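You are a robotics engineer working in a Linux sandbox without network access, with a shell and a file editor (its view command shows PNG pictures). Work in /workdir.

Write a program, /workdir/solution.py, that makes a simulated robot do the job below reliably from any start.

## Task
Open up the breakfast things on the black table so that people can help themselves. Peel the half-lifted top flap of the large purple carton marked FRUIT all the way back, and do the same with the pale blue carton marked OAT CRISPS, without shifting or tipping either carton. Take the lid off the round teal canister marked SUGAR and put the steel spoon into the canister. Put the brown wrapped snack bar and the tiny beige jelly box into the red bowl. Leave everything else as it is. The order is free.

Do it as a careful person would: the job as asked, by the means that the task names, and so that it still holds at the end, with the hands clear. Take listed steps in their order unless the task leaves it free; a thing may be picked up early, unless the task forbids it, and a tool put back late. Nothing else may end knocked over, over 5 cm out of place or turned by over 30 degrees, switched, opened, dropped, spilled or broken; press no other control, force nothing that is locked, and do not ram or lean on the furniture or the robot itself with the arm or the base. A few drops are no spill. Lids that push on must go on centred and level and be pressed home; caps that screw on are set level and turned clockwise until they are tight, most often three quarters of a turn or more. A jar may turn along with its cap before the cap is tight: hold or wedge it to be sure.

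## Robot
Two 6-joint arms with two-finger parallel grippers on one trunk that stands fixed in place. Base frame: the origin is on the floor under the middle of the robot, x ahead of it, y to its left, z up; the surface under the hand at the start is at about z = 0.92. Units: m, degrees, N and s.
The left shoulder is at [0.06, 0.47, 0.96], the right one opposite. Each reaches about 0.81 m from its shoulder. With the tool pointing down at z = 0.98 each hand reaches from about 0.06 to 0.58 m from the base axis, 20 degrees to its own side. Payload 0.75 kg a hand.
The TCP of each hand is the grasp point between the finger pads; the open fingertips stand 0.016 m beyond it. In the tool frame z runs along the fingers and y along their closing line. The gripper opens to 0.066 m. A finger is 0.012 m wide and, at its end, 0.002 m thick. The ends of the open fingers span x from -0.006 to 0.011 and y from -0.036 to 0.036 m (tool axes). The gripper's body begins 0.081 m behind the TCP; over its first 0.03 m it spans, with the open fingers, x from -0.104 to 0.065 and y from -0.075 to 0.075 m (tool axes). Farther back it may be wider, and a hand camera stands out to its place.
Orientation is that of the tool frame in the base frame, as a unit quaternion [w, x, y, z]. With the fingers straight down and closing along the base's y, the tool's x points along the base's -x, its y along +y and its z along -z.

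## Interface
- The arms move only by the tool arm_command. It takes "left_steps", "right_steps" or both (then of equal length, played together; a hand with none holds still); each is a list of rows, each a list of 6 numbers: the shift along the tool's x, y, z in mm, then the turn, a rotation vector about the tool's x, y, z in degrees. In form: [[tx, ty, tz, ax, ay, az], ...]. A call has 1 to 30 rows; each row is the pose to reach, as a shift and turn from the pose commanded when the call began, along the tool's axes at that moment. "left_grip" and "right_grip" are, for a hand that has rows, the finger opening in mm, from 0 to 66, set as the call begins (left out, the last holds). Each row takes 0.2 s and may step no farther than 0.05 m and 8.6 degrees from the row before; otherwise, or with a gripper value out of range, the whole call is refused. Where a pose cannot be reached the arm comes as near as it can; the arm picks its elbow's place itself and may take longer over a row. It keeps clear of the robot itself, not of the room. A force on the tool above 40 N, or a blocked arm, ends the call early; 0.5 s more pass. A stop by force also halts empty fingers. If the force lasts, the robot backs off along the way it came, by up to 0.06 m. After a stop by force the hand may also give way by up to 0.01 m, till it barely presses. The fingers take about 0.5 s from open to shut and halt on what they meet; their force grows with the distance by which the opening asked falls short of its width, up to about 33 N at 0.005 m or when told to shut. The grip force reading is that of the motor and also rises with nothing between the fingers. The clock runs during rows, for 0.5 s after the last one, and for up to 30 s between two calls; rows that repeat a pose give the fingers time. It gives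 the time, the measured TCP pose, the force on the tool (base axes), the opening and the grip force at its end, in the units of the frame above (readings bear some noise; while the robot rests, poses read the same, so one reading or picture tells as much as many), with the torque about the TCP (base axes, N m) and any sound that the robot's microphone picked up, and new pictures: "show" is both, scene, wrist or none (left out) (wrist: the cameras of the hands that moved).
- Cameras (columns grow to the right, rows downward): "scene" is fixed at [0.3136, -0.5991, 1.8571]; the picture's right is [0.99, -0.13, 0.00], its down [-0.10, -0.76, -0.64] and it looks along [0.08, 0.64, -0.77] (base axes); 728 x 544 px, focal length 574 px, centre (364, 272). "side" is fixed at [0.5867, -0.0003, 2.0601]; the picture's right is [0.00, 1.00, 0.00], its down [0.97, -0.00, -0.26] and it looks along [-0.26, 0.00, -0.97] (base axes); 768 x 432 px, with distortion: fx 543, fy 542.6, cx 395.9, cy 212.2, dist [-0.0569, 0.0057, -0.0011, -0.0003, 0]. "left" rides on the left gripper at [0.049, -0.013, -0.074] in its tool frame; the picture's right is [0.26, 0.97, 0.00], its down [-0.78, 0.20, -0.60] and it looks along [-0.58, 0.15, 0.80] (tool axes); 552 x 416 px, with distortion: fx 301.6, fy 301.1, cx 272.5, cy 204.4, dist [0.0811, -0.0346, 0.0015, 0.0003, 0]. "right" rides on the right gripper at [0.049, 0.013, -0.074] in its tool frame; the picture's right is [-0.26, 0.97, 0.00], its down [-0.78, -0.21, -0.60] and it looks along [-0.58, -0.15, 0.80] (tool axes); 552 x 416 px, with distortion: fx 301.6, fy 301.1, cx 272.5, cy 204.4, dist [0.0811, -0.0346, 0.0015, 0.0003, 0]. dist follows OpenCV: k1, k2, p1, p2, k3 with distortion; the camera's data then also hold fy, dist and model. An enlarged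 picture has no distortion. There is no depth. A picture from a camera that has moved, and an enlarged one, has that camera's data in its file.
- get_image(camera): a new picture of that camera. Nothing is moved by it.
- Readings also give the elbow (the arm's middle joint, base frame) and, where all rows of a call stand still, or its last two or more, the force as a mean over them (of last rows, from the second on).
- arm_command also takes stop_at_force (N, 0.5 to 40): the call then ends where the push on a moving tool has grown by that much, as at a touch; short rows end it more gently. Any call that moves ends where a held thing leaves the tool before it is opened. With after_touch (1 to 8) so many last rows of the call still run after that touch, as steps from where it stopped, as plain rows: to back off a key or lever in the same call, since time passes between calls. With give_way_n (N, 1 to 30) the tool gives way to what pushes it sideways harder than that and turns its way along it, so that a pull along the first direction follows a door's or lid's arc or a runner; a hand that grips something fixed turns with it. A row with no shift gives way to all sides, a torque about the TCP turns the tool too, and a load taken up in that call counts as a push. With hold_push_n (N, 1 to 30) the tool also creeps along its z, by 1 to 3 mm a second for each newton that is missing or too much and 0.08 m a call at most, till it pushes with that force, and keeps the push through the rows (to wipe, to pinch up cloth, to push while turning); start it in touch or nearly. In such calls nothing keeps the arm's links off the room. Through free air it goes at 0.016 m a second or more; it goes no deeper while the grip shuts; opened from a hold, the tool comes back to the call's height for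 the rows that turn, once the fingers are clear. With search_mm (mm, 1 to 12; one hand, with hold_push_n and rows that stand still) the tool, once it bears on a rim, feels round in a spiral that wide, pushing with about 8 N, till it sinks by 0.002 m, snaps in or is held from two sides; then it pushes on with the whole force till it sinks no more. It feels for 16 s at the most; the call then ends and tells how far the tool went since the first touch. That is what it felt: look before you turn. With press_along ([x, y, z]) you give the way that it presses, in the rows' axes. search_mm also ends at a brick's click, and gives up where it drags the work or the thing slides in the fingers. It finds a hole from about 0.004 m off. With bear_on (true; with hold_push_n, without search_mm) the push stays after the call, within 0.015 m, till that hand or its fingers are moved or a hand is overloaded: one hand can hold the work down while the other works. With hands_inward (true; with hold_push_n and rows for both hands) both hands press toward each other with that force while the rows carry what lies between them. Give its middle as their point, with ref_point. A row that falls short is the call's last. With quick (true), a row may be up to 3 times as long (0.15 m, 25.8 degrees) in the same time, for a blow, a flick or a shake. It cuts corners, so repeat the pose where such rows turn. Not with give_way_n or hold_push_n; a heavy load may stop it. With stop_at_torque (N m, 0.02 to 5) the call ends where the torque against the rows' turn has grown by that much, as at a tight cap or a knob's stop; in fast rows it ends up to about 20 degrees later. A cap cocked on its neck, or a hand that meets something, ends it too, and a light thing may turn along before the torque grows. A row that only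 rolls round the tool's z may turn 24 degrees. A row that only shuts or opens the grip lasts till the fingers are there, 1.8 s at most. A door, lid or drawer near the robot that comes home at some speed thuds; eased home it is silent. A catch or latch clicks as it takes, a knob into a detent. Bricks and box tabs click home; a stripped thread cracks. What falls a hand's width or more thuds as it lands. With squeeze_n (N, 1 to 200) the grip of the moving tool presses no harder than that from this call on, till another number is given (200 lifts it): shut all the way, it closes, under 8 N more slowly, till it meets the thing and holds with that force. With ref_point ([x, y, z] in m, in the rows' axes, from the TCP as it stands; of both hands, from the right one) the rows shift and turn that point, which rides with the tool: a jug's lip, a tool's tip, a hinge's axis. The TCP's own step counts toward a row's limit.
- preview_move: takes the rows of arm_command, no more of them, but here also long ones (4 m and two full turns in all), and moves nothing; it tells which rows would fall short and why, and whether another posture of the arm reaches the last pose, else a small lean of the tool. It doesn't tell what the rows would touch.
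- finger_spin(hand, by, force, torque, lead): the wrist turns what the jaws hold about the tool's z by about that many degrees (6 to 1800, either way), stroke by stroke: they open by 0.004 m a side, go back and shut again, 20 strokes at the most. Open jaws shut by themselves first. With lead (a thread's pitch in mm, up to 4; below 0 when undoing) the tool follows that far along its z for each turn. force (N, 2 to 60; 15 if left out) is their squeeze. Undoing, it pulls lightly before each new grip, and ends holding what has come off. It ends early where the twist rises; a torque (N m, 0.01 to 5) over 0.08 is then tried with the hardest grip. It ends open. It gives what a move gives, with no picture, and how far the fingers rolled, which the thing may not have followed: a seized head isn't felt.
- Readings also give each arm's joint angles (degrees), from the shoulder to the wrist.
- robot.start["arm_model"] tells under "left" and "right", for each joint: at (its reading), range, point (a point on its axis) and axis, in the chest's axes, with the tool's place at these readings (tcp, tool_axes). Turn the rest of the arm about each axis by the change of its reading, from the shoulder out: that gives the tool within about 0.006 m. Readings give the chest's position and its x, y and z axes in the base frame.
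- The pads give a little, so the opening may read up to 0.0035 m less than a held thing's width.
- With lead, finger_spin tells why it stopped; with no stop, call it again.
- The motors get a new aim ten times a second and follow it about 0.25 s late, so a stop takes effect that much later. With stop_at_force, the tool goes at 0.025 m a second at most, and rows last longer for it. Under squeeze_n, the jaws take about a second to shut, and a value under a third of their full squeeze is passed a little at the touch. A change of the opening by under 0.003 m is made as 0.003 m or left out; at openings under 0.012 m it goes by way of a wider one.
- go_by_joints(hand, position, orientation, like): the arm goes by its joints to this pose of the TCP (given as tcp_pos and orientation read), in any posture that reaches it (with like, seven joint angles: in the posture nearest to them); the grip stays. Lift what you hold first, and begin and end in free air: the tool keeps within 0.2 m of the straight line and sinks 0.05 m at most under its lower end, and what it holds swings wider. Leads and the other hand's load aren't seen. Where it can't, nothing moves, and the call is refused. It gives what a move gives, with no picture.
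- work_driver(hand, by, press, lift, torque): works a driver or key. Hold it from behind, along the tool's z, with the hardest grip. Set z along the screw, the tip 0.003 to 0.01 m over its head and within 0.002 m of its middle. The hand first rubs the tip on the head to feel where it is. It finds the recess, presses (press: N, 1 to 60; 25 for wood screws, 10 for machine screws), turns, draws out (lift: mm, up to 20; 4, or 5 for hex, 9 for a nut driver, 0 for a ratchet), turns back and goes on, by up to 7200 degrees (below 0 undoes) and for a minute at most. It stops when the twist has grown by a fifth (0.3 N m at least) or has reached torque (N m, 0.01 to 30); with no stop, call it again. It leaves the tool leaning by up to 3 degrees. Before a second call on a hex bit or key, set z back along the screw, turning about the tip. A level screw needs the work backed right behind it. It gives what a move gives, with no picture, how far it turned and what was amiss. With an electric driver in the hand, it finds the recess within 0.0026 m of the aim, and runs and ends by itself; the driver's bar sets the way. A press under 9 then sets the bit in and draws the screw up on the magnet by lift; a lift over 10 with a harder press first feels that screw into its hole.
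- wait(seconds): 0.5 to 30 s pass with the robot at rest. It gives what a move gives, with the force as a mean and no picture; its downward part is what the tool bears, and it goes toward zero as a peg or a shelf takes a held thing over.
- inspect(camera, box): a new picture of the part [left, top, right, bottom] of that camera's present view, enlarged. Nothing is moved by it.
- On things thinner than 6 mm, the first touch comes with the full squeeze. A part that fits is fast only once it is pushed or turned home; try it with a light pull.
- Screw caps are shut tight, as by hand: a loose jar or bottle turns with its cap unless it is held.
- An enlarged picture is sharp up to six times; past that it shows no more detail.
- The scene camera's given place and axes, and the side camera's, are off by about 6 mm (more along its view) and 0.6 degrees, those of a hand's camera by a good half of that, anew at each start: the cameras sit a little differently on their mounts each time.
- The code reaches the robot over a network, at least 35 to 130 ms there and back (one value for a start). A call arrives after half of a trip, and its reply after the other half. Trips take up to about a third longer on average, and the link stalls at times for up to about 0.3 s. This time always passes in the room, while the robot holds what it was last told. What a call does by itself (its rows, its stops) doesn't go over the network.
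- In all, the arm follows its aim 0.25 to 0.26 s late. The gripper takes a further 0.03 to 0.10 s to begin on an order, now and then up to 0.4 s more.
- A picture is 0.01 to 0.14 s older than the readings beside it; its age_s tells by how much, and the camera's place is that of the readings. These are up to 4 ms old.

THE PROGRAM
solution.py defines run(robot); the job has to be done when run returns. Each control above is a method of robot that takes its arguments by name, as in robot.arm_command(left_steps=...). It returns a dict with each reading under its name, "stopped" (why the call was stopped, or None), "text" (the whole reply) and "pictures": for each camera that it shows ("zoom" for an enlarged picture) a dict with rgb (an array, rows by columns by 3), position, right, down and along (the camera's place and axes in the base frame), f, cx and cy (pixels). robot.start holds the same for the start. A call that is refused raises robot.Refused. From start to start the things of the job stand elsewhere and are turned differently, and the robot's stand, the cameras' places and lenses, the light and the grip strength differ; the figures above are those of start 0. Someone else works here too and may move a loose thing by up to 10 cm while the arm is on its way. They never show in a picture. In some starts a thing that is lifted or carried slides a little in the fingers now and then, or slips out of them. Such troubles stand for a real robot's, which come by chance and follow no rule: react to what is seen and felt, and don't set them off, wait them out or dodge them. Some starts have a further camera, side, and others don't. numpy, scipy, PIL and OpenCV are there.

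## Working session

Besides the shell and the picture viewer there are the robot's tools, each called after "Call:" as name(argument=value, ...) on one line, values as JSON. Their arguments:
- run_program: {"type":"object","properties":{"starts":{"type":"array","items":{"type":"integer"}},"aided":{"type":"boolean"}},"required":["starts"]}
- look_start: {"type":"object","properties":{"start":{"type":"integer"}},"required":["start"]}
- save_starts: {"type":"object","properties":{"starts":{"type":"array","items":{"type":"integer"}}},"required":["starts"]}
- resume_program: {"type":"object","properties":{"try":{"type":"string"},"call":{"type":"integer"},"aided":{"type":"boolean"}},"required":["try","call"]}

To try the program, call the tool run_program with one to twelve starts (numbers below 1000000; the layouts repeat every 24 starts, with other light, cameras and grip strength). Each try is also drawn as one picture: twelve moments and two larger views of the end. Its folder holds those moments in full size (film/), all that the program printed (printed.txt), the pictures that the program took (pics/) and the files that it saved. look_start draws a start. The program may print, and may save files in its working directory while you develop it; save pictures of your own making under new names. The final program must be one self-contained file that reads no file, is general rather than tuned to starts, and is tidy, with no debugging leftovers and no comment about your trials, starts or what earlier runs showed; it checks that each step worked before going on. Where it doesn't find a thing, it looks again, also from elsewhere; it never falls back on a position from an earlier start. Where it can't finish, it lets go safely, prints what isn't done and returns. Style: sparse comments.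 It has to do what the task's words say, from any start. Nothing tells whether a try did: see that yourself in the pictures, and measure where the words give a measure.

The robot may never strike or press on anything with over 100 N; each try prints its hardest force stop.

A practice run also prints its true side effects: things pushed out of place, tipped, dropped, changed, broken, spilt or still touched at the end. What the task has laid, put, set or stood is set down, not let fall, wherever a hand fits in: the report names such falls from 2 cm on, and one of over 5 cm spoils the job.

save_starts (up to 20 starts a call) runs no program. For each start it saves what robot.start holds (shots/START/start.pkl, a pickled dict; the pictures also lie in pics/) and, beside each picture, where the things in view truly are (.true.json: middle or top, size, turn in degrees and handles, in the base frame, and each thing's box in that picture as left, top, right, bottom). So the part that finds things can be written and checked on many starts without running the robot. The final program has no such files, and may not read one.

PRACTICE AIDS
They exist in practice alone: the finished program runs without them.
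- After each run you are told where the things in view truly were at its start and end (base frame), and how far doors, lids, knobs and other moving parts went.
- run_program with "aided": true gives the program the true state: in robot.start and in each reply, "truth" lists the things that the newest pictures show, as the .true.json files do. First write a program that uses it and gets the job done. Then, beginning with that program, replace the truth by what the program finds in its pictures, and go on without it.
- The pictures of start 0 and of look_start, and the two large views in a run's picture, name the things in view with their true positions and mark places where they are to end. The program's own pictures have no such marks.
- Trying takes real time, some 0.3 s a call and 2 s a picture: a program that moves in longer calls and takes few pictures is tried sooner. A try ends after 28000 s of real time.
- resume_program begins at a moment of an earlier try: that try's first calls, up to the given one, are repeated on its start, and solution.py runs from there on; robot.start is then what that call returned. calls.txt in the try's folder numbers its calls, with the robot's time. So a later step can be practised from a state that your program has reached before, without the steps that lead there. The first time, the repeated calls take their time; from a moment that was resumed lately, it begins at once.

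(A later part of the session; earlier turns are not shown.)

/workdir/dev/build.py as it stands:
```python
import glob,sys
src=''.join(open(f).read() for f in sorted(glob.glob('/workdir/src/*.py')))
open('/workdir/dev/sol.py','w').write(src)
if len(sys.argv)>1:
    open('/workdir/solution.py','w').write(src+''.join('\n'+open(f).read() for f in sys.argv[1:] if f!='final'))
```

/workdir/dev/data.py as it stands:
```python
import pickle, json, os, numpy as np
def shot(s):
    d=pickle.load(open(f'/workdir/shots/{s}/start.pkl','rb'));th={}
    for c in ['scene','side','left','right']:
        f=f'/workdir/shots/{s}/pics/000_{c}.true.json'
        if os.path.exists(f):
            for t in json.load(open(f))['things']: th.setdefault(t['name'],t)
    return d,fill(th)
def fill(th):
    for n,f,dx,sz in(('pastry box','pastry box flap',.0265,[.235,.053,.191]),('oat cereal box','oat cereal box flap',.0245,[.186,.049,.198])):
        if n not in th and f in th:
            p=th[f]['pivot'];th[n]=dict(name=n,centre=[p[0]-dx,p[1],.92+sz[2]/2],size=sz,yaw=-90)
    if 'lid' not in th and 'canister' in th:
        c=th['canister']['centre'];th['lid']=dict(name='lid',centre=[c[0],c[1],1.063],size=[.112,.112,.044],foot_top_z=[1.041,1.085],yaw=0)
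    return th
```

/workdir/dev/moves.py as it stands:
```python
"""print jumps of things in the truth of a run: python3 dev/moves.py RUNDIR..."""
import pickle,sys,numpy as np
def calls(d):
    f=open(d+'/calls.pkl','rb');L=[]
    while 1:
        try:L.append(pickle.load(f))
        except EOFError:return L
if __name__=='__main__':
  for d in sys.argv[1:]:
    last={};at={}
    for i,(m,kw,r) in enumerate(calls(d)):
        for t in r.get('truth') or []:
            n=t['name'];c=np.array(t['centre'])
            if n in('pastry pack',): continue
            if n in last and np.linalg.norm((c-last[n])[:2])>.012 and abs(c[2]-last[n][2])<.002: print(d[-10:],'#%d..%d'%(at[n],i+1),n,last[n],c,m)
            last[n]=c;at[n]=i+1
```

```bash
cd /workdir && cat src/g_world.py dev/rep.py dev/dry.py dev/e9.py
```

```text
# ---------------------------------------------------------------- what is where

LANDMARKS = ('bowl', 'canister', 'fruit')
GOOD_FIT = {'bowl': 0.55, 'canister': 0.5, 'fruit': 0.35, 'oat': 0.4, 'lid': 0.5, 'bar': 0.35, 'jelly': 0.55, 'spoon': 0.55}
VESSELS = {'bar': ('bowl', 0.028, 0.045), 'jelly': ('bowl', 0.016, 0.055), 'lid': ('canister', LID_SEAT, 0.035)}


class World:
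    """Estimates the places of the things and the errors of all cameras together, as one Kalman filter."""

    def __init__(self, robot):
        self.robot, self.things, self.aligned, self.pushed = robot, {}, set(), set()
        self.arms = {name: Arm(robot, name, self.things) for name in ('left', 'right')}
        self.fixed = [name for name in robot.start['pictures'] if name in ('scene', 'side')]
        self.cameras = {**self.arms, **{name: FixedCamera(name) for name in self.fixed}}
        self.models = {name: Thing(name, UP * TABLE, size=SIZES.get(name, ())) for name in COLOUR}
        spreads = {**{name: camera.spread for name, camera in self.cameras.items()}, **{name: np.ones(4) for name in COLOUR}}
        self.cov = np.diag(np.concatenate(list(spreads.values())) ** 2)
        ends = np.cumsum([len(spread) for spread in spreads.values()])
        self.pending = np.zeros(len(self.cov))
        self.index = {name: np.arange(end - len(spread), end) for (name, spread), end in zip(spreads.items(), ends)}

    def put(self, thing, spread=0.03):
        """Enter a thing at a new and still uncertain place."""
        k = self.index[thing.name]
        self.things[thing.name] = thing
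        self.cov[k], self.cov[:, k], self.pending[k] = 0, 0, 0
        self.cov[k, k] = np.array([spread, spread, 0.03 if thing.name in CARTONS else 0.3, 0.03]) ** 2

    def snap(self, name):
        camera = self.cameras[name]
        view = View(self.robot.get_image(camera=name)['pictures'][name])
        view.camera, view.reading = camera, camera.reading(view)
        view.origin, view.axes = camera.place(view.reading, camera.error)
        for arm in self.arms.values():
            if arm is camera:
                view.opening, view.load = arm.opening, arm.load
            else:
                centres, radii = arm.balls(arm.joints)
                view.hide_balls(centres, radii + 0.012)
        return view

    def prepare(self, view):
        camera = view.camera
        view.origin, view.axes = camera.place(view.reading, camera.error)
        if camera.name in self.arms:
            pos, axes = forward(camera.base(), view.reading + camera.error[:6])[:2]
            load = [] if view.load is None else [(view.load, 0.008)]
            for points, grow in [(finger(view.opening, side), 0.0015) for side in (-1, 1)] + load:
                view.hidden |= view.region(points @ axes.T + pos, grow)
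        view.classify()

    def hidden(self, view, thing, everything=False):
        """The pixels of a view in which other things stand before this one, or anywhere."""
        foot = np.array([[*view.origin[:2], TABLE + 0.01]])
        before = [other for name, other in self.things.items() if name not in (thing.name, thing.inside)
                  and (everything or other.inside == thing.name or other.gap(foot) < thing.gap(foot))]
        return np.any([view.hidden] + [view.silhouette(other, 0.004) for other in before], axis=0)

    def search(self, thing, views, everything=False, within=9.0):
        return Search(thing, views, [self.hidden(view, thing, everything) for view in views], within)

    def align(self, views):
        """First bearings for cameras that may still be some degrees off."""
        sightings = []
        for name in LANDMARKS:
            model = self.things.get(name, self.models[name])
            fits = [(view, Search(model, [view], [view.hidden]).anywhere()) for view in views]
            fits = [(view, fit) for view, fit in fits if merit(fit) > GOOD_FIT[name] and fit.seen > 0.45]
            if fits:
                middle = np.median([fit.pos for _, fit in fits], axis=0)
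                if name not in self.things:
                    self.put(min((fit for _, fit in fits), key=lambda fit: norm(fit.pos - middle)))
                sightings += [(view, fit) for view, fit in fits if norm(fit.pos - self.things[name].pos) < 0.08]
        self.adjust(views, sightings)
        self.aligned |= {view.camera.name for view, _ in sightings}

    def shown(self, thing, views):
        """How well the thing fits in each of the views that should show it."""
        return [quality for quality, share, pixels in self.search(thing, views).marks(thing) if share > 0.2 or pixels > 1000]

    def locate(self, name, views):
        """Whether the views show the thing, at its last place or at a new one."""
        known, need = self.things.get(name), GOOD_FIT[name]
        if not known:
            return self.discover(self.models[name], views)
        shown = self.shown(known, views)
        if not shown:
            return name in LANDMARKS and self.discover(known, views, 0.16)
        search = self.search(known, views)
        still, fit = search.judge([*known.pos[:2], known.yaw]), search.nearby()
        if fit.quality > max(need, still.quality + (0.15 if fit.near(known) else 0.05)) and fit.seen > 0.45:
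            self.put(fit)
            return True
        return still.quality > need or self.discover(known, views, 0.16) or max(shown) > need + 0.1

    def discover(self, last, views, within=9.0):
        """Look for a thing at a new place: on the table, or else in or on the vessel that can take it."""
        name = last.name
        homes = [(replace(last, pos=np.r_[last.pos[:2], TABLE], inside=''), within)]
        vessel, height, play = VESSELS.get(name, ('', 0, 0))
        if vessel in self.things:
            homes.append((replace(last, pos=self.things[vessel].pos + UP * height, inside=vessel), play))
        sizes = [SIZES[name], tuple(np.take(SIZES[name], [0, 2, 1]))] if name == 'jelly' else [last.size]
        for model, radius in homes:
            fits = [self.search(replace(model, size=size), views, True, radius).anywhere() if name not in LANDMARKS
                    else Search(model, views, [view.hidden for view in views], radius).anywhere() for size in sizes]
            fit = max(fits, key=lambda fit: merit(fit) + 0.08 * (fit.size == sizes[0]))
            core = (fit.outline() + fit.outline().mean(0)) / 2
            free = fit.inside or all(other.gap(core).min() > -0.006 for other in self.things.values() if other.name != name)
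            if merit(fit) > GOOD_FIT[name] + 0.05 and fit.seen > 0.45 and free:
                self.put(fit)
                return True
        return False

    def lose(self, thing):
        """Forget where a thing is, apart from a hint."""
        self.things.pop(thing.name, None)
        self.models[thing.name] = replace(thing, pos=np.r_[thing.pos[:2], TABLE], inside='')

    def find_flap(self, name, views):
        """Set a flap to the angle at which it covers the most bare card."""
        carton, k = self.things[name], self.index[name][3]
        cards = [np.where(view.masks['beige'] | view.masks['brown'], 1, -1) * view.pixel_size(carton.pos) ** 1.5
                 * ~(self.hidden(view, carton) | view.region(carton.world(block(*carton.size)))) for view in views]
        self.things[name] = max((replace(carton, flap=angle) for angle in np.arange(10, 173, 2) * DEG), key=lambda each: sum(
            view.total(card, each.world(each.shells()[1])) for view, card in zip(views, cards)))
        self.cov[k], self.cov[:, k], self.cov[k, k] = 0, 0, 0.1 ** 2

    def study(self, views, names):
        """Update the estimate from these views; returns the names of the things that they show."""
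        for view in views:
            self.prepare(view)
            k = self.index[view.camera.name]
            self.cov[k, k] += view.camera.drift ** 2
        if any(view.camera.name not in self.aligned for view in views):
            self.align(views)
        found = [name for name in COLOUR if name in names and self.locate(name, views)]
        for name in found:
            k = self.index[name]
            self.cov[k, k] += np.array([0.001, 0.001, 0.005, 0]) ** 2
            if name in self.pushed:
                self.cov[k, k] += np.array([0.008, 0.002, 0.02, 0]) ** 2
                self.find_flap(name, views)
                self.pushed.remove(name)
        sightings = []
        for name, thing in self.things.items():
            if name in found or name in LANDMARKS + CARTONS:
                sightings += [(view, thing) for view, (quality, share, pixels) in zip(views, self.search(thing, views).marks(thing))
                              if (share > 0.15 or pixels > 1000) and quality > (0.2 if name in found else GOOD_FIT[name])]
        self.cov, self.pending = self.adjust(views, sightings), 0 * self.pending
        return found

    def adjust(self, views, sightings):
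        """Move cameras and things until the outlines lie on the edges in the views. Returns the new covariance."""
        prior = np.linalg.inv(self.cov)
        masks = [self.hidden(view, thing) for view, thing in sightings]
        for turn_number, reach in enumerate((10, 10, 7, 5, 3, 2, 2)):
            normal, pull = prior.copy(), -prior @ self.pending
            for (view, first), hidden in zip(sightings, masks):
                k = np.r_[self.index[view.camera.name], self.index[first.name]]
                slopes, misses = self.edge_terms(view, first if turn_number == 0 else None, first.name, hidden, reach)
                normal[np.ix_(k, k)] += slopes.T @ slopes
                pull[k] += slopes.T @ misses
            step = np.linalg.solve(normal, pull)
            self.pending += step
            for name, camera in self.cameras.items():
                camera.error = camera.error + step[self.index[name]]
            for name, thing in self.things.items():
                self.things[name] = thing.shifted(step[self.index[name]])
        for view in views:
            view.origin, view.axes = view.camera.place(view.reading, view.camera.error)
        return np.linalg.inv(normal)

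    def edge_terms(self, view, guess, name, hidden, reach):
        """Weighted distances from one outline to its edges, and their slopes over the camera's and the thing's values."""
        camera, thing = view.camera, self.things[name]
        view.origin, view.axes = camera.place(view.reading, camera.error)
        guess = guess or thing
        mix, normals = view.contour(guess, hidden)
        if len(mix) < 8:
            return np.zeros((0, len(camera.error) + 4)), np.zeros(0)
        eye, moved = guess.local(view.origin), copy(view)

        def across(change, base=thing):
            moved.origin, moved.axes = camera.place(view.reading, camera.error + change[:-4])
            each = base.shifted(change[-4:])
            return (moved.project(mix @ each.world(np.vstack(each.shells() + each.details(eye)))) * normals).sum(1)

        steps = np.eye(len(camera.error) + 4) * 1e-5
        corners = guess.world(np.vstack(guess.shells() + guess.details(eye)))
        offsets, found = view.edges(view.project(mix @ corners), normals, reach)
        now = across(0 * steps[0])
        slopes = np.transpose([across(step) - now for step in steps]) / 1e-5
        misses = across(0 * steps[0], guess) + offsets - now
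        noise = np.hypot(0.6, 0.0007 / view.pixel_size(thing.pos)) * max(1, len(mix) / 25) ** 0.5
        weight = found / noise / np.hypot(1, offsets / (reach / 3.5))
        return slopes * weight[:, None], misses * weight

    def streak(self, view):
        """The strength of the clearest straight edge that runs where a spoon's handle may lean in the canister."""
        canister, best = self.things['canister'], 0.0
        mouth = view.region(canister.world(SHAPES['rim'] * [0.9, 0.9, 1])) & ~view.hidden
        for angle, skew in product(np.arange(0, 360, 2) * DEG, (-0.016, -0.008, 0, 0.008, 0.016)):
            line = view.project(canister.world(np.linspace((0.007, skew, 0.055), (0.047, 0, 0.14), 24) @ rot(2, angle).T))
            across = (line[-1] - line[0])[::-1] * [1.5, -1.5] / norm(line[-1] - line[0])
            line = line[view.sample(mouth, line)[0] > 0.5]
            if len(line) > 9 and norm(line[-1] - line[0]) > 25:
                best = max(best, np.quantile(norm(view.sample(view.tone, line + across) - view.sample(view.tone, line - across)), 0.25))
        return best

    def clutter(self, views, radius, cell=0.002):
        """Points on the table's plane, and the share of a disc around each that does not look like bare table."""
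        plane = table_grid(cell, 0.15)
        total, weights = 0.2, 1
        for view in views:
            pixels = view.project(plane)
            hidden = np.any([view.hidden] + [view.silhouette(thing, 0.004) for thing in self.things.values()], axis=0)
            shown = ndimage.binary_erosion((view.sample(hidden, pixels, 1) < 0.1) & (view.depth(plane) > 0.02), iterations=4)
            colour = np.log(view.sample(view.balanced, pixels) + 0.05)
            light = ndimage.grey_opening(colour.mean(2), 11)
            tint = norm(cv2.blur(colour - colour.mean(2, keepdims=True), (7, 7)))
            rough = ndimage.gaussian_gradient_magnitude(light, 1.5) / cell
            odd = np.clip(np.max([tint / 0.03 - 1.3, rough / 40 - 0.2, light / 0.2 - 3], axis=0), 0, 1)
            weight = shown * 0.02 / view.pixel_size(plane.mean((0, 1)))
            total, weights = total + weight * odd, weights + weight
        disc = cv2.getStructuringElement(cv2.MORPH_ELLIPSE, (2 * int(radius / cell) + 1,) * 2)
        return plane[::5, ::5], cv2.filter2D(total / weights, -1, disc / disc.sum())[::5, ::5]
"""one line per run: carton sway, flap truth(est), falls at release, moves, setbacks"""
import sys,glob,re,pickle;sys.path.insert(0,'/workdir/dev')
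import numpy as np
from moves import calls
N={'fruit':'pastry box flap','oat':'oat cereal box flap'}
def one(d):
    L=calls(d);txt=open(d+'/dev.txt').read();out=d[5:]
    for k,n in N.items():
        P=np.array([t['pivot']+[t['now']] for m,kw,r in L for t in r.get('truth') or [] if t['name']==n]);D=(P[:,:3]-P[0,:3])*1000
        est=[x for x in re.findall(k+r" \S+ fl(\d+)\((\d+)\)",'\n'.join(l for l in txt.split('\n') if "['%s'] found"%k in l)) if int(x[1])>60]
        out+=' %s sway+%.0f-%.0f end%.0f,%.0f fl%s'%(k[:3],D[:,0].max(),-D[:,0].min(),*D[-1,:2],'>'.join('%s(%s)'%(b,a) for a,b in dict.fromkeys(est)))
    last={};falls=[];prev={'left':66,'right':66}
    for i,(m,kw,r) in enumerate(L):
        T={t['name']:np.array(t['centre']) for t in r.get('truth') or [] if t['name'] in('snack bar','jelly box','lid','spoon','bowl','canister')}
        for h in prev:
            g=kw.get(h+'_grip')
            if g is not None:
                if prev[h]==0 and g>0:
                    tcp=np.array(r[h+'_tcp_pos']);c=[n for n in T if n in last and n not in('bowl','canister') and np.linalg.norm(last[n]-tcp)<.08]
                    if c: n=min(c,key=lambda n:np.linalg.norm(last[n]-tcp));after=[np.array(t['centre']) for _,_,r2 in L[i:i+3] for t in r2.get('truth') or [] if t['name']==n][-1];falls.append('%s%.0f'%(n[:3],1000*(last[n][2]-after[2])))
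                prev[h]=g
        last.update(T)
    pr=[l.replace('Setback: ','').replace('the ','') for l in open(d+'/printed.txt').read().strip().split('\n')]
    return out+' falls '+','.join(falls)+' | '+'; '.join(dict.fromkeys(pr))[:150]
if __name__=='__main__':
    for d in sorted(glob.glob('runs/%s_start*'%sys.argv[1])): print(one(d))
"""kinematic stand-in: python3 dev/dry.py LAYOUT... runs solution.py with perception stubbed by the truth"""
import sys,os,runpy,tempfile,time,types;sys.path.insert(0,'/workdir/dev')
import numpy as np
from data import shot
from scipy.spatial.transform import Rotation
class Dry:
    class Refused(Exception): pass
    def __init__(s,st,G):
        s.start=st;s.G=G;s.r={k:v for k,v in st.items()};s.n=0;s.pinching=0;s.rows=0;s.pics=0;s.width=lambda h,g:g if g else .02
    def get_image(s,camera): s.pics+=1;return dict(pictures={camera:s.start['pictures'][camera]})
    def arm_command(s,**kw):
        s.n+=1;r=dict(s.r,stopped=None,text='')
        for h in('left','right'):
            if h+'_steps' not in kw: continue
            rows=np.array(kw[h+'_steps']);assert 1<=len(rows)<=30,len(rows);s.rows+=len(rows)
            P=np.vstack([[0,0,0],rows[:,:3]]);Q=Rotation.from_rotvec(np.vstack([[0,0,0],rows[:,3:]]),degrees=True)
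            assert np.linalg.norm(np.diff(P,axis=0),axis=1).max()<=50 and np.degrees((Q[:-1].inv()*Q[1:]).magnitude()).max()<=8.6,'row too long'
            w,*v=r[h+'_orientation'];R=Rotation.from_quat([*v,w]);r[h+'_tcp_pos']=r[h+'_tcp_pos']+R.apply(P[-1])/1000
            q=(R*Q[-1]).as_quat();r[h+'_orientation']=[q[3],*q[:3]]
            if h+'_grip' in kw: r[h+'_opening']=s.width(h,kw[h+'_grip']/1000);r[h+'_grasp_force']=5*(kw[h+'_grip']<26 or (kw[h+'_grip']<52 and s.pinching))
        s.r=r;return r
def load(s,path='/workdir/solution.py'):
    m=types.ModuleType('sol_');sys.modules['sol_']=m;exec(compile(open(path).read(),path,'exec'),m.__dict__);G=m.__dict__
    import wv
    st,th=shot(s);T={n:G['Thing'](**vars(t)) for n,t in wv.true_things(th).items()}
    for m_ in os.environ.get('MOVE','').split():
        n_,x_,y_,a_=m_.split(',');T[n_].pos[:2]=float(x_),float(y_);T[n_].yaw=float(a_)*np.pi/180
    def study(W,views,names,*a,**k):
        for n in names:
            if n not in W.things and n in T: W.put(T[n])
        return [n for n in names if n in W.things]
    G['World'].study=study;G['World'].streak=lambda *a:3;G['Arm'].find_lens=lambda *a:None
    def clutter(W,views,radius):
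        P=G['table_grid'](.01,.15);b=th['camera power brick']['centre']
        return P,1.*((P[...,0]<b[0]-.335+radius)|(P[...,1]>b[1]+.085-radius)|((P[...,0]>b[0]-.07-radius)&(P[...,1]>b[1]-.03-radius)))
    G['World'].clutter=clutter
    R=Dry(st,G);G['Arm'].lag=lambda a,way:np.zeros(6)
    return G,R,T
def one(s):
    import io,contextlib,traceback
    G,R,T=load(s);t0=time.time();f=io.StringIO()
    with contextlib.redirect_stdout(f):
        try: G['run'](R)
        except Exception: print(traceback.format_exc()[-700:])
    return 'L%d calls %d rows %d pics %d t%.0f %s'%(s,R.n,R.rows,R.pics,time.time()-t0,f.getvalue().strip())
if __name__=='__main__':
    os.chdir(tempfile.mkdtemp())
    from multiprocessing import Pool
    for o in Pool(2).imap(one,[int(a) for a in sys.argv[1:]] or range(24)): print(o,flush=True)
def run(robot):
    Job(dev(robot)).run()
```

```bash
cd /workdir && python3 dev/build.py final && time OMP_NUM_THREADS=1 python3 dev/dry.py
```

```text
L0 calls 246 rows 974 pics 97 t7 All done.
L1 calls 243 rows 951 pics 97 t6 All done.
L2 calls 246 rows 958 pics 97 t5 All done.
L3 calls 247 rows 989 pics 97 t6 All done.
L4 calls 245 rows 953 pics 97 t6 All done.
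L5 calls 245 rows 946 pics 97 t6 All done.
L6 calls 246 rows 962 pics 97 t7 All done.
L7 calls 249 rows 990 pics 97 t4 All done.
L8 calls 247 rows 998 pics 97 t7 All done.
L9 calls 249 rows 1014 pics 97 t4 All done.
L10 calls 253 rows 1077 pics 97 t9 All done.
L11 calls 247 rows 962 pics 97 t6 All done.
L12 calls 248 rows 964 pics 97 t5 All done.
L13 calls 250 rows 986 pics 97 t5 All done.
L14 calls 247 rows 981 pics 97 t5 All done.
L15 calls 249 rows 1027 pics 97 t8 All done.
L16 calls 252 rows 1044 pics 97 t7 All done.
L17 calls 246 rows 999 pics 97 t5 All done.
L18 calls 251 rows 1028 pics 97 t6 All done.
L19 calls 250 rows 992 pics 97 t5 All done.
L20 calls 249 rows 996 pics 97 t9 All done.
L21 calls 284 rows 1153 pics 106 t11 All done.
L22 calls 246 rows 955 pics 97 t12 All done.
L23 calls 248 rows 987 pics 97 t6 All done.
real	1m20.706s
user	2m33.949s
sys	0m2.938s
```

```bash
cd /workdir && python3 dev/build.py dev/rec.py dev/e9.py; df -h /workdir | tail -1; du -sh runs
```

```text
/dev/vda        252G  4.9G   77G   6% /
3.2G	runs
```

Call:
run_program(starts=[21,11,12,13,15,16], aided=true)

```text
start 21: the program ran to its end; ended at 486 s after 395 calls; force stops 0; side effects: none; picture: runs/021_start21/film.png
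truly, at the start (base frame, m): pastry box flap middle [0.602, 0.149, 1.13], turned to 39.6 degrees (shut 0.0, open 170.0); oat cereal box flap middle [0.602, -0.101, 1.135], turned to 39.8 degrees (shut 0.0, open 170.0); canister middle [0.385, 0.081, 0.987], turned 176.0 degrees; spoon middle [0.4, 0.25, 0.929], turned 153.0 degrees; snack bar middle [0.397, -0.324, 0.931], turned 137.0 degrees; bowl middle [0.446, -0.09, 0.946], turned -167.0 degrees; jelly box middle [0.671, -0.203, 0.945], turned 8.0 degrees; sponge middle [0.62, -0.545, 0.936]; lid middle [0.385, 0.081, 1.063], turned 176.0 degrees; raisin box middle [0.397, -0.838, 0.987], turned 0.0 degrees; pastry pack middle [0.589, 0.203, 0.994], turned -90.0 degrees; camera power brick middle [0.645, 0.335, 0.935], turned -90.0 degrees; camera mains cord middle [0.466, 0.424, 0.761]; right table drawer middle [0.475, -0.63, 0.781], slid to 0.0 (shut 0.0, open 0.33)
truly, at the end (base frame, m): pastry box flap middle [0.656, 0.149, 1.117], turned to 170.0 degrees (shut 0.0, open 170.0); oat cereal box flap middle [0.652, -0.101, 1.124], turned to 170.0 degrees (shut 0.0, open 170.0); canister middle [0.384, 0.081, 0.987], turned 176.0 degrees; spoon middle [0.4, 0.066, 1.009], turned 134.0 degrees; snack bar middle [0.448, -0.093, 0.962], turned -133.0 degrees; bowl middle [0.446, -0.09, 0.946], turned -167.0 degrees; jelly box middle [0.426, -0.07, 0.963], turned -134.0 degrees; lid middle [0.44, 0.35, 0.942], turned -164.0 degrees; sponge middle [0.62, -0.545, 0.936]; raisin box middle [0.397, -0.838, 0.987], turned 0.0 degrees; pastry pack middle [0.588, 0.203, 0.994], turned -90.0 degrees; camera power brick middle [0.645, 0.335, 0.935], turned -90.0 degrees; camera mains cord middle [0.466, 0.424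, 0.761]; pastry pack middle [0.611, 0.203, 0.994], turned -90.0 degrees
truly, parts that move: pastry box flap turns from 0 (shut) to 170 (open) degrees: 39.6 at the start, 39.6 to 170 on the way, 170 at the end; oat cereal box flap turns from 0 (shut) to 170 (open) degrees: 39.8 at the start, 39.8 to 170 on the way, 170 at the end; right table drawer slides from 0 (shut) to 330 (open) mm: 0 at the start, 0 to 0 on the way, 0 at the end; left table drawer slides from 0 (shut) to 330 (open) mm: 0 at the start, 0 to 0 on the way, 0 at the end
All done.

start 11: the program ran to its end; ended at 382 s after 343 calls; force stops 0; side effects: none; picture: runs/021_start11/film.png
truly, at the start (base frame, m): pastry box flap middle [0.602, 0.112, 1.13], turned to 39.6 degrees (shut 0.0, open 170.0); oat cereal box flap middle [0.602, -0.138, 1.135], turned to 39.8 degrees (shut 0.0, open 170.0); canister middle [0.427, 0.024, 0.987], turned 168.0 degrees; spoon middle [0.408, 0.167, 0.929], turned 24.0 degrees; snack bar middle [0.417, -0.289, 0.931], turned -169.0 degrees; bowl middle [0.416, -0.14, 0.946], turned -175.0 degrees; jelly box middle [0.525, -0.355, 0.945], turned -5.0 degrees; sponge middle [0.62, -0.545, 0.936]; raisin box middle [0.397, -0.838, 0.987], turned 0.0 degrees; camera power brick middle [0.645, 0.335, 0.935], turned -90.0 degrees; camera mains cord middle [0.466, 0.424, 0.761]; right table drawer middle [0.475, -0.63, 0.781], slid to 0.0 (shut 0.0, open 0.33)
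truly, at the end (base frame, m): pastry box flap middle [0.657, 0.112, 1.117], turned to 170.0 degrees (shut 0.0, open 170.0); oat cereal box flap middle [0.653, -0.137, 1.125], turned to 167.9 degrees (shut 0.0, open 170.0); canister middle [0.425, 0.024, 0.987], turned 168.0 degrees; spoon middle [0.443, 0.008, 1.01], turned 137.0 degrees; snack bar middle [0.416, -0.14, 0.962], turned -137.0 degrees; bowl middle [0.416, -0.14, 0.946], turned -175.0 degrees; jelly box middle [0.393, -0.119, 0.965], turned 44.0 degrees; lid middle [0.401, 0.303, 0.942], turned -151.0 degrees; sponge middle [0.62, -0.545, 0.936]; raisin box middle [0.397, -0.838, 0.987], turned 0.0 degrees; camera power brick middle [0.645, 0.335, 0.935], turned -90.0 degrees; camera mains cord middle [0.466, 0.424, 0.761]
truly, parts that move: pastry box flap turns from 0 (shut) to 170 (open) degrees: 39.6 at the start, 39.6 to 170 on the way, 170 at the end; oat cereal box flap turns from 0 (shut) to 170 (open) degrees: 39.8 at the start, 39.8 to 167.9 on the way, 167.9 at the end; right table drawer slides from 0 (shut) to 330 (open) mm: 0 at the start, 0 to 0 on the way, 0 at the end; left table drawer slides from 0 (shut) to 330 (open) mm: 0 at the start, 0 to 0 on the way, 0 at the end
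All done.

start 12: the program ran to its end; ended at 389 s after 346 calls; force stops 0; side effects: none; picture: runs/021_start12/film.png
truly, at the start (base frame, m): pastry box flap middle [0.569, 0.13, 1.13], turned to 39.6 degrees (shut 0.0, open 170.0); oat cereal box flap middle [0.569, -0.12, 1.135], turned to 39.8 degrees (shut 0.0, open 170.0); canister middle [0.369, 0.059, 0.987], turned -79.0 degrees; spoon middle [0.379, 0.319, 0.929], turned -115.0 degrees; snack bar middle [0.382, -0.261, 0.931], turned -106.0 degrees; bowl middle [0.381, -0.096, 0.946], turned 94.0 degrees; jelly box middle [0.49, -0.304, 0.945], turned -10.0 degrees; raisin box middle [0.397, -0.738, 0.987], turned 0.0 degrees; sponge middle [0.62, -0.445, 0.936]; can of soup middle [0.528, -0.74, 0.975], turned -70.0 degrees; camera power brick middle [0.645, 0.435, 0.935], turned -90.0 degrees; shortbread box middle [0.633, -0.625, 0.957], turned -87.0 degrees; right table drawer middle [0.475, -0.53, 0.781], slid to 0.0 (shut 0.0, open 0.33); lid middle [0.369, 0.059, 1.063], turned -79.0 degrees; pastry pack middle [0.578, 0.184, 0.994], turned -90.0 degrees; camera mains cord middle [0.466, 0.524, 0.761]
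truly, at the end (base frame, m): pastry box flap middle [0.624, 0.13, 1.117], turned to 170.0 degrees (shut 0.0, open 170.0); oat cereal box flap middle [0.619, -0.12, 1.124], turned to 170.0 degrees (shut 0.0, open 170.0); canister middle [0.369, 0.059, 0.987], turned -79.0 degrees; spoon middle [0.378, 0.038, 1.01], turned 122.0 degrees; snack bar middle [0.382, -0.093, 0.963], turned -134.0 degrees; bowl middle [0.382, -0.096, 0.946], turned 94.0 degrees; jelly box middle [0.404, -0.115, 0.964], turned 46.0 degrees; raisin box middle [0.397, -0.738, 0.987], turned 0.0 degrees; lid middle [0.526, 0.348, 0.942], turned -38.0 degrees; sponge middle [0.62, -0.445, 0.936]; can of soup middle [0.528, -0.74, 0.975], turned -70.0 degrees; camera power brick middle [0.645, 0.435, 0.935], turned -90.0 degrees; pastry pack middle [0.556, 0.184, 0.994], turned -90.0 degrees; shortbread box middle [0.633, -0.625, 0.957], turned -87.0 degrees; right table drawer middle [0.475, -0.53, 0.781], slid to 0.0 (shut 0.0, open 0.33); pastry pack middle [0.578, 0.184, 0.994], turned -90.0 degrees
truly, parts that move: pastry box flap turns from 0 (shut) to 170 (open) degrees: 39.6 at the start, 39.6 to 170 on the way, 170 at the end; oat cereal box flap turns from 0 (shut) to 170 (open) degrees: 39.8 at the start, 39.8 to 170 on the way, 170 at the end; right table drawer slides from 0 (shut) to 330 (open) mm: 0 at the start, 0 to 0 on the way, 0 at the end; left table drawer slides from 0 (shut) to 330 (open) mm: 0 at the start, 0 to 0 on the way, 0 at the end
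All done.

start 13: the program ran to its end; ended at 405 s after 345 calls; force stops 0; side effects: none; picture: runs/021_start13/film.png
truly, at the start (base frame, m): pastry box flap middle [0.552, 0.127, 1.13], turned to 39.6 degrees (shut 0.0, open 170.0); oat cereal box flap middle [0.552, -0.123, 1.135], turned to 39.8 degrees (shut 0.0, open 170.0); canister middle [0.334, 0.085, 0.987], turned 7.0 degrees; spoon middle [0.388, 0.254, 0.929], turned 86.0 degrees; snack bar middle [0.339, -0.218, 0.931], turned 15.0 degrees; bowl middle [0.39, -0.093, 0.946], turned -90.0 degrees; jelly box middle [0.45, -0.263, 0.945], turned -94.0 degrees; sponge middle [0.57, -0.495, 0.936]; raisin box middle [0.347, -0.788, 0.987], turned 0.0 degrees; camera power brick middle [0.595, 0.385, 0.935], turned -90.0 degrees; lid middle [0.334, 0.085, 1.063], turned 7.0 degrees; shortbread box middle [0.583, -0.675, 0.957], turned -87.0 degrees; can of soup middle [0.478, -0.79, 0.975], turned -70.0 degrees; pastry pack middle [0.539, 0.181, 0.994], turned -90.0 degrees; right table drawer middle [0.425, -0.58, 0.781], slid to 0.0 (shut 0.0, open 0.33); camera mains cord middle [0.416, 0.474, 0.761]
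truly, at the end (base frame, m): pastry box flap middle [0.606, 0.127, 1.118], turned to 168.7 degrees (shut 0.0, open 170.0); oat cereal box flap middle [0.602, -0.123, 1.124], turned to 170.0 degrees (shut 0.0, open 170.0); canister middle [0.334, 0.085, 0.987], turned 7.0 degrees; spoon middle [0.331, 0.066, 1.008], turned 74.0 degrees; snack bar middle [0.392, -0.095, 0.961], turned 48.0 degrees; bowl middle [0.391, -0.092, 0.946], turned -91.0 degrees; jelly box middle [0.37, -0.073, 0.964], turned -132.0 degrees; lid middle [0.49, 0.294, 0.942], turned 67.0 degrees; sponge middle [0.57, -0.495, 0.936]; raisin box middle [0.347, -0.788, 0.987], turned 0.0 degrees; camera power brick middle [0.595, 0.385, 0.935], turned -90.0 degrees; shortbread box middle [0.583, -0.675, 0.957], turned -87.0 degrees; pastry pack middle [0.539, 0.181, 0.994], turned -90.0 degrees; can of soup middle [0.478, -0.79, 0.975], turned -70.0 degrees; camera mains cord middle [0.416, 0.474, 0.761]; right table drawer middle [0.425, -0.58, 0.781], slid to 0.0 (shut 0.0, open 0.33)
truly, parts that move: pastry box flap turns from 0 (shut) to 170 (open) degrees: 39.6 at the start, 39.6 to 168.7 on the way, 168.7 at the end; oat cereal box flap turns from 0 (shut) to 170 (open) degrees: 39.8 at the start, 39.8 to 170 on the way, 170 at the end; right table drawer slides from 0 (shut) to 330 (open) mm: 0 at the start, 0 to 0 on the way, 0 at the end; left table drawer slides from 0 (shut) to 330 (open) mm: 0 at the start, 0 to 0 on the way, 0 at the end
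All done.

start 15: the program ran to its end; ended at 847 s after 602 calls; force stops 0; side effects: none; picture: runs/021_start15/film.png
truly, at the start (base frame, m): pastry box flap middle [0.552, 0.142, 1.13], turned to 39.6 degrees (shut 0.0, open 170.0); oat cereal box flap middle [0.552, -0.108, 1.135], turned to 39.8 degrees (shut 0.0, open 170.0); canister middle [0.331, 0.101, 0.987], turned 86.0 degrees; spoon middle [0.405, 0.287, 0.929], turned -170.0 degrees; snack bar middle [0.354, -0.209, 0.931], turned -158.0 degrees; bowl middle [0.394, -0.048, 0.946], turned -88.0 degrees; jelly box middle [0.354, -0.291, 0.945], turned 61.0 degrees; raisin box middle [0.347, -0.688, 0.987], turned 0.0 degrees; can of soup middle [0.478, -0.69, 0.975], turned -70.0 degrees; sponge middle [0.57, -0.395, 0.936]; shortbread box middle [0.583, -0.575, 0.957], turned -87.0 degrees; camera power brick middle [0.595, 0.485, 0.935], turned -90.0 degrees; lid middle [0.331, 0.101, 1.063], turned 86.0 degrees; rice cake box middle [0.365, -0.816, 1.005], turned -96.0 degrees; right table drawer middle [0.425, -0.48, 0.781], slid to 0.0 (shut 0.0, open 0.33); pastry pack middle [0.561, 0.196, 0.994], turned -90.0 degrees
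truly, at the end (base frame, m): pastry box flap middle [0.606, 0.142, 1.117], turned to 170.0 degrees (shut 0.0, open 170.0); oat cereal box flap middle [0.602, -0.108, 1.124], turned to 170.0 degrees (shut 0.0, open 170.0); canister middle [0.33, 0.101, 0.987], turned 86.0 degrees; spoon middle [0.353, 0.094, 1.011], turned 163.0 degrees; snack bar middle [0.397, -0.05, 0.962], turned 48.0 degrees; bowl middle [0.394, -0.047, 0.946], turned -90.0 degrees; jelly box middle [0.372, -0.025, 0.952], turned 47.0 degrees; lid middle [0.438, 0.421, 0.942], turned 146.0 degrees; raisin box middle [0.347, -0.688, 0.987], turned 0.0 degrees; can of soup middle [0.478, -0.69, 0.975], turned -70.0 degrees; sponge middle [0.57, -0.395, 0.936]; shortbread box middle [0.583, -0.575, 0.957], turned -87.0 degrees; camera power brick middle [0.595, 0.485, 0.935], turned -90.0 degrees; rice cake box middle [0.365, -0.816, 1.005], turned -96.0 degrees; right table drawer middle [0.425, -0.48, 0.781], slid to 0.0 (shut 0.0, open 0.33); pastry pack middle [0.561, 0.196, 0.994], turned -90.0 degrees
truly, parts that move: pastry box flap turns from 0 (shut) to 170 (open) degrees: 39.6 at the start, 39.6 to 170 on the way, 170 at the end; oat cereal box flap turns from 0 (shut) to 170 (open) degrees: 39.8 at the start, 39.8 to 170 on the way, 170 at the end; right table drawer slides from 0 (shut) to 330 (open) mm: 0 at the start, 0 to 0 on the way, 0 at the end; left table drawer slides from 0 (shut) to 330 (open) mm: 0 at the start, 0 to 0 on the way, 0 at the end
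Setback: the fingers missed the spoon
Setback: the spoon was not found
Setback: the spoon is not in view
Setback: the spoon was not found
Setback: the spoon is not in view
Setback: the spoon was not found
Not done: spoon into the canister.

start 16: the program ran to its end; ended at 381 s after 346 calls; force stops 0; side effects: none; picture: runs/021_start16/film.png
truly, at the start (base frame, m): pastry box flap middle [0.552, 0.115, 1.13], turned to 39.6 degrees (shut 0.0, open 170.0); oat cereal box flap middle [0.552, -0.135, 1.135], turned to 39.8 degrees (shut 0.0, open 170.0); canister middle [0.448, 0.057, 0.987], turned -175.0 degrees; spoon middle [0.335, 0.251, 0.929], turned 140.0 degrees; snack bar middle [0.453, -0.32, 0.931], turned -2.0 degrees; bowl middle [0.372, -0.104, 0.946], turned -6.0 degrees; jelly box middle [0.485, -0.383, 0.945], turned 67.0 degrees; sponge middle [0.57, -0.495, 0.936]; raisin box middle [0.347, -0.788, 0.987], turned 0.0 degrees; camera power brick middle [0.595, 0.385, 0.935], turned -90.0 degrees; shortbread box middle [0.583, -0.675, 0.957], turned -87.0 degrees; can of soup middle [0.478, -0.79, 0.975], turned -70.0 degrees; right table drawer middle [0.425, -0.58, 0.781], slid to 0.0 (shut 0.0, open 0.33); camera mains cord middle [0.416, 0.474, 0.761]; oat cereal box middle [0.55, -0.135, 1.019], turned -90.0 degrees; lid middle [0.448, 0.057, 1.063], turned -175.0 degrees
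truly, at the end (base frame, m): pastry box flap middle [0.607, 0.115, 1.117], turned to 170.0 degrees (shut 0.0, open 170.0); oat cereal box flap middle [0.602, -0.135, 1.124], turned to 170.0 degrees (shut 0.0, open 170.0); canister middle [0.448, 0.056, 0.987], turned -175.0 degrees; spoon middle [0.469, 0.05, 1.01], turned 164.0 degrees; snack bar middle [0.369, -0.1, 0.963], turned 46.0 degrees; bowl middle [0.372, -0.103, 0.946], turned -6.0 degrees; jelly box middle [0.394, -0.124, 0.952], turned 47.0 degrees; lid middle [0.466, 0.303, 0.942], turned -156.0 degrees; sponge middle [0.57, -0.495, 0.936]; raisin box middle [0.347, -0.788, 0.987], turned 0.0 degrees; camera power brick middle [0.595, 0.385, 0.935], turned -90.0 degrees; shortbread box middle [0.583, -0.675, 0.957], turned -87.0 degrees; can of soup middle [0.478, -0.79, 0.975], turned -70.0 degrees; camera mains cord middle [0.416, 0.474, 0.761]; right table drawer middle [0.425, -0.58, 0.781], slid to 0.0 (shut 0.0, open 0.33); pastry pack middle [0.539, 0.169, 0.994], turned -90.0 degrees
truly, parts that move: pastry box flap turns from 0 (shut) to 170 (open) degrees: 39.6 at the start, 39.6 to 170 on the way, 170 at the end; oat cereal box flap turns from 0 (shut) to 170 (open) degrees: 39.8 at the start, 39.8 to 170 on the way, 170 at the end; right table drawer slides from 0 (shut) to 330 (open) mm: 0 at the start, 0 to 0 on the way, 0 at the end; left table drawer slides from 0 (shut) to 330 (open) mm: 0 at the start, 0 to 0 on the way, 0 at the end
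All done.
```

```bash
cd /workdir && python3 dev/rep.py 021 && cat dev/rec.py && tail -60 runs/021_start15/dev.txt | cut -c1-220
```

```text
021_start11 fru sway+0--0 end0,0 fl170(171) oat sway+3--0 end1,0 fl168(170) falls sna2,jel7,lid1,spo8 | All done.
021_start12 fru sway+0--0 end0,0 fl170(171) oat sway+5--0 end1,0 fl170(171) falls sna0,jel11,lid0,spo7 | All done.
021_start13 fru sway+0--0 end0,0 fl169(170) oat sway+5--0 end1,0 fl170(171) falls sna0,jel7,lid2,spo13 | All done.
021_start15 fru sway+0-1 end-1,0 fl170(171) oat sway+6--0 end1,0 fl170(171) falls sna1,jel19,lid0,spo14 | fingers missed spoon; spoon was not found; spoon is not in view; Not done: spoon into canister.
021_start16 fru sway+0--0 end0,0 fl170(171) oat sway+5--0 end1,0 fl170(171) falls sna0,jel20,lid1,spo6 | All done.
021_start21 fru sway+0-1 end-1,0 fl170(170) oat sway+5--0 end1,0 fl170(171) falls sna1,jel2,jel10,lid1,spo12 | All done.
import pickle,time,copy as _cp
class Rec:
    """dev wrapper: logs calls, truth, and World state before each study"""
    def __init__(s,robot):
        s._r=robot;s.start=robot.start;s.Refused=robot.Refused;s.f=open('dev.txt','w');s.truth={};s.n=0;s.take(robot.start)
    def take(s,r):
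        for t in r.get('truth') or []: s.truth[t['name']]=t
    def say(s,*a): print(*a,file=s.f,flush=True)
    def __getattr__(s,m):
        def call(**kw):
            r=getattr(s._r,m)(**kw);s.n+=1;s.take(r);s.last=r
            with open('calls.pkl','ab') as f: pickle.dump((m,kw,{k:v for k,v in r.items() if k not in('pictures',)}),f)
            if m=='get_image': s.pic=r['pictures'][kw['camera']];s.say('#%d pic %s'%(s.n,kw['camera']))
            elif m=='arm_command':
                h='left' if 'left_steps' in kw else 'right'
                s.say('#%d t%.0f %s rows%d end%s grip%s -> tcp%s F%s op%.4f gf%.0f %s %s'%(s.n,r['time_s'],h[0],len(kw[h+'_steps']),np.round(kw[h+'_steps'][-1],1).tolist(),kw.get(h+'_grip'),np.round(r[h+'_tcp_pos'],4).tolist(),np.round(r[h+'_force']).tolist(),r[h+'_opening'],r[h+'_grasp_force'],r['stopped'] or '',[l for l in r['text'].split('\n') if 'sound' in l or 'heard' in l] or ''))
            return r
        return call
TN={'fruit':'pastry box flap','oat':'oat cereal box flap','canister':'canister','bowl':'bowl','bar':'snack bar','jelly':'jelly box','spoon':'spoon','lid':'lid'}
def _err(R,W,names):
    out=[]
    for n in names:
        t=W.things.get(n);T=R.truth.get(TN[n])
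        if t is None or T is None: out.append(n+'?');continue
        if n in CARTONS:
            c=np.array(T['pivot'])-[t.size[0]/2,0,0];out.append('%s %d,%d/%.0f fl%.0f(%.0f) piv%s'%(n,*np.round((t.pos-c)[:2]*1000),t.yaw/DEG,t.flap/DEG,T['now'],T['pivot']))
        else: out.append('%s %d,%d/%.0f'%(n,*np.round((t.pos[:2]-T['centre'][:2])*1000),wrap(t.yaw/DEG-T['yaw'],360 if n=='spoon' else 180) if t.size else 0))
    return ' | '.join(out)
def _hook():
    snap0,study0,sb0=World.snap,World.study,Setback.__init__
    def snap(W,name):
        v=snap0(W,name);v.raw=(name,{**W.robot.pic},{h:(a.read,a.opening,a.load) for h,a in W.arms.items()});return v
    def study(W,views,names,*a,**k):
        R=W.robot
        state=dict(things={n:vars(t) for n,t in W.things.items()},cov=W.cov,pending=W.pending,aligned=W.aligned,err={n:c.error for n,c in W.cameras.items()},lens={n:c.error[12:] for n,c in W.arms.items()})
        pickle.dump((state,[v.raw for v in views],list(names),R.truth),open('study_%03d.pkl'%R.n,'wb'))
        t0=time.process_time();f=study0(W,views,names,*a,**k)
        R.say('  study%d %s found %s :: %s cpu%.1f'%(R.n,list(names),f,_err(R,W,[n for n in COLOUR if n in names]),time.process_time()-t0));return f
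    World.snap,World.study=snap,study
_hook()
def dev(robot):
    R=Rec(robot);pickle.dump(robot.start,open('start.pkl','wb'));return R
#549 t766 r rows3 end[-0.9, 17.2, 83.3, 0.2, 0.1, -0.6] grip66.0 -> tcp[0.5688, -0.3488, 1.046] F[-15.0, -3.0, -3.0] op0.0661 gf0  
#550 pic right
#551 pic scene
#552 pic side
  study552 ['spoon'] found ['spoon'] :: spoon 260,-405/50 cpu2.0
#553 t770 r rows4 end[-23.2, -13.7, 58.1, 0.7, -0.7, -0.0] grip66.0 -> tcp[0.5825, -0.3261, 0.9925] F[2.0, -1.0, 6.0] op0.0661 gf0  
#554 pic right
#555 pic scene
#556 pic side
  study556 ['spoon'] found ['spoon'] :: spoon 260,-405/50 cpu2.0
#557 t773 r rows2 end[1.3, 0.8, -0.6, -0.1, 0.3, -0.1] gripNone -> tcp[0.5826, -0.3255, 0.9914] F[-6.0, -2.0, 2.0] op0.0661 gf0  
#558 t774 r rows4 end[-3.0, 0.8, 9.6, -0.0, 0.1, 0.0] gripNone -> tcp[0.5858, -0.3239, 0.9851] F[0.0, 1.0, 6.0] op0.0661 gf0  
#559 t776 r rows3 end[-3.1, -1.5, 11.0, 0.1, 0.1, -0.1] gripNone -> tcp[0.5902, -0.322, 0.9737] F[0.0, -0.0, 6.0] op0.0661 gf0  
#560 t777 r rows3 end[-3.1, -0.4, 10.2, 0.1, 0.1, -0.0] gripNone -> tcp[0.5932, -0.3184, 0.9618] F[-5.0, -2.0, 4.0] op0.0661 gf0  
#561 pic right
#562 pic scene
#563 pic side
  study563 ['spoon'] found [] :: spoon 260,-405/50 cpu1.9
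#564 t782 r rows9 end[54.4, 4.8, -61.6, -1.2, 1.8, -0.4] gripNone -> tcp[0.5934, -0.3179, 1.0206] F[1.0, 1.0, -10.0] op0.0661 gf0  
#565 t786 r rows20 end[-17.3, -24.7, -2.3, 24.9, -13.3, -107.0] grip66.0 -> tcp[0.5665, -0.3097, 1.0303] F[-19.0, -5.0, -8.0] op0.0661 gf0  
#566 t789 r rows10 end[4.7, -14.4, -22.1, 12.0, 5.9, -52.8] grip66.0 -> tcp[0.5495, -0.3222, 1.0458] F[-21.0, -7.0, -9.0] op0.0661 gf0  
#567 pic right
#568 pic scene
#569 pic side
  study569 ['spoon', ''] found [] :: spoon 260,-405/50 cpu2.0
#570 t794 r rows11 end[269.3, -62.8, -161.2, -1.1, 8.8, 18.6] grip66.0 -> tcp[0.2979, -0.4676, 1.1591] F[12.0, 1.0, 8.0] op0.0661 gf0  
#571 pic scene
#572 pic side
#573 t796 l rows8 end[85.6, -184.5, -66.3, 2.6, -10.1, 34.4] grip66.0 -> tcp[0.2105, 0.2847, 1.2223] F[0.0, 4.0, -12.0] op0.0661 gf0  
#574 pic left
#575 t800 l rows12 end[-25.0, 170.4, -9.2, -4.2, -8.2, 60.2] grip66.0 -> tcp[0.321, 0.4151, 1.2432] F[-5.0, -2.0, -3.0] op0.0661 gf0  
#576 pic left
#577 t802 l rows4 end[-45.2, 35.7, 31.1, 2.4, 14.3, -3.3] grip66.0 -> tcp[0.3609, 0.3629, 1.2316] F[-10.0, 6.0, -17.0] op0.0661 gf0  
#578 pic left
#579 t806 l rows16 end[104.8, -80.5, 60.5, 14.1, 8.2, -89.1] grip66.0 -> tcp[0.2994, 0.4709, 1.1574] F[12.0, -1.0, 10.0] op0.0661 gf0  
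#580 t808 r rows8 end[74.2, 189.4, -60.9, -1.0, -9.7, -36.1] grip66.0 -> tcp[0.2131, -0.2821, 1.2218] F[-4.0, -8.0, -15.0] op0.0661 gf0  
#581 pic right
#582 t811 r rows12 end[-11.2, -172.1, -10.8, 4.5, -8.2, -59.8] grip66.0 -> tcp[0.3197, -0.4123, 1.2433] F[-8.0, 1.0, -12.0] op0.0661 gf0  
#583 pic right
#584 t812 r rows4 end[-43.4, -39.3, 30.0, -2.8, 14.0, 3.3] grip66.0 -> tcp[0.3625, -0.3623, 1.2337] F[-10.0, -7.0, -16.0] op0.0661 gf0  
#585 pic right
  study585 ['spoon'] found [] :: spoon? cpu3.0
#586 t819 r rows16 end[100.9, 88.3, 61.1, -15.5, 7.6, 90.8] grip66.0 -> tcp[0.2982, -0.4708, 1.1571] F[12.0, 1.0, 10.0] op0.0661 gf0  
#587 pic scene
#588 pic side
#589 t822 l rows11 end[-33.6, -301.2, -79.6, 8.9, -23.4, 43.9] grip66.0 -> tcp[0.3261, 0.1717, 1.2408] F[-9.0, 12.0, -16.0] op0.0661 gf0  
#590 pic left
#591 t825 l rows7 end[-7.1, 237.3, 7.5, -13.3, -4.7, -26.6] grip66.0 -> tcp[0.5003, 0.3331, 1.2385] F[-16.0, 4.0, -15.0] op0.0661 gf0  
#592 pic left
#593 t828 l rows13 end[41.1, 81.5, -32.3, -3.2, 4.3, 71.2] grip66.0 -> tcp[0.4825, 0.4245, 1.2386] F[19.0, -3.0, 18.0] op0.0661 gf0  
#594 pic left
#595 t832 l rows15 end[65.7, -193.9, -11.3, 19.2, 24.1, -83.0] grip66.0 -> tcp[0.2978, 0.4703, 1.1574] F[11.0, -2.0, 8.0] op0.0661 gf0  
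#596 t835 r rows11 end[-39.5, 302.4, -80.6, -7.4, -24.1, -45.7] grip66.0 -> tcp[0.334, -0.1705, 1.2401] F[-8.0, -12.0, -15.0] op0.0661 gf0  
#597 pic right
#598 t837 r rows7 end[3.5, -234.4, 10.7, 13.6, -3.6, 26.6] grip66.0 -> tcp[0.5006, -0.3304, 1.2399] F[-18.0, -4.0, -17.0] op0.0661 gf0  
#599 pic right
#600 t840 r rows14 end[45.6, -80.7, -30.7, 2.5, 5.1, -71.2] grip66.0 -> tcp[0.4804, -0.4223, 1.2396] F[17.0, 3.0, 14.0] op0.0661 gf0  
#601 pic right
  study601 ['spoon'] found [] :: spoon? cpu2.6
#602 t847 r rows15 end[58.8, 195.5, -9.4, -20.4, 22.6, 84.8] grip66.0 -> tcp[0.2992, -0.4689, 1.1613] F[13.0, 1.0, 8.0] op0.0661 gf0  
```

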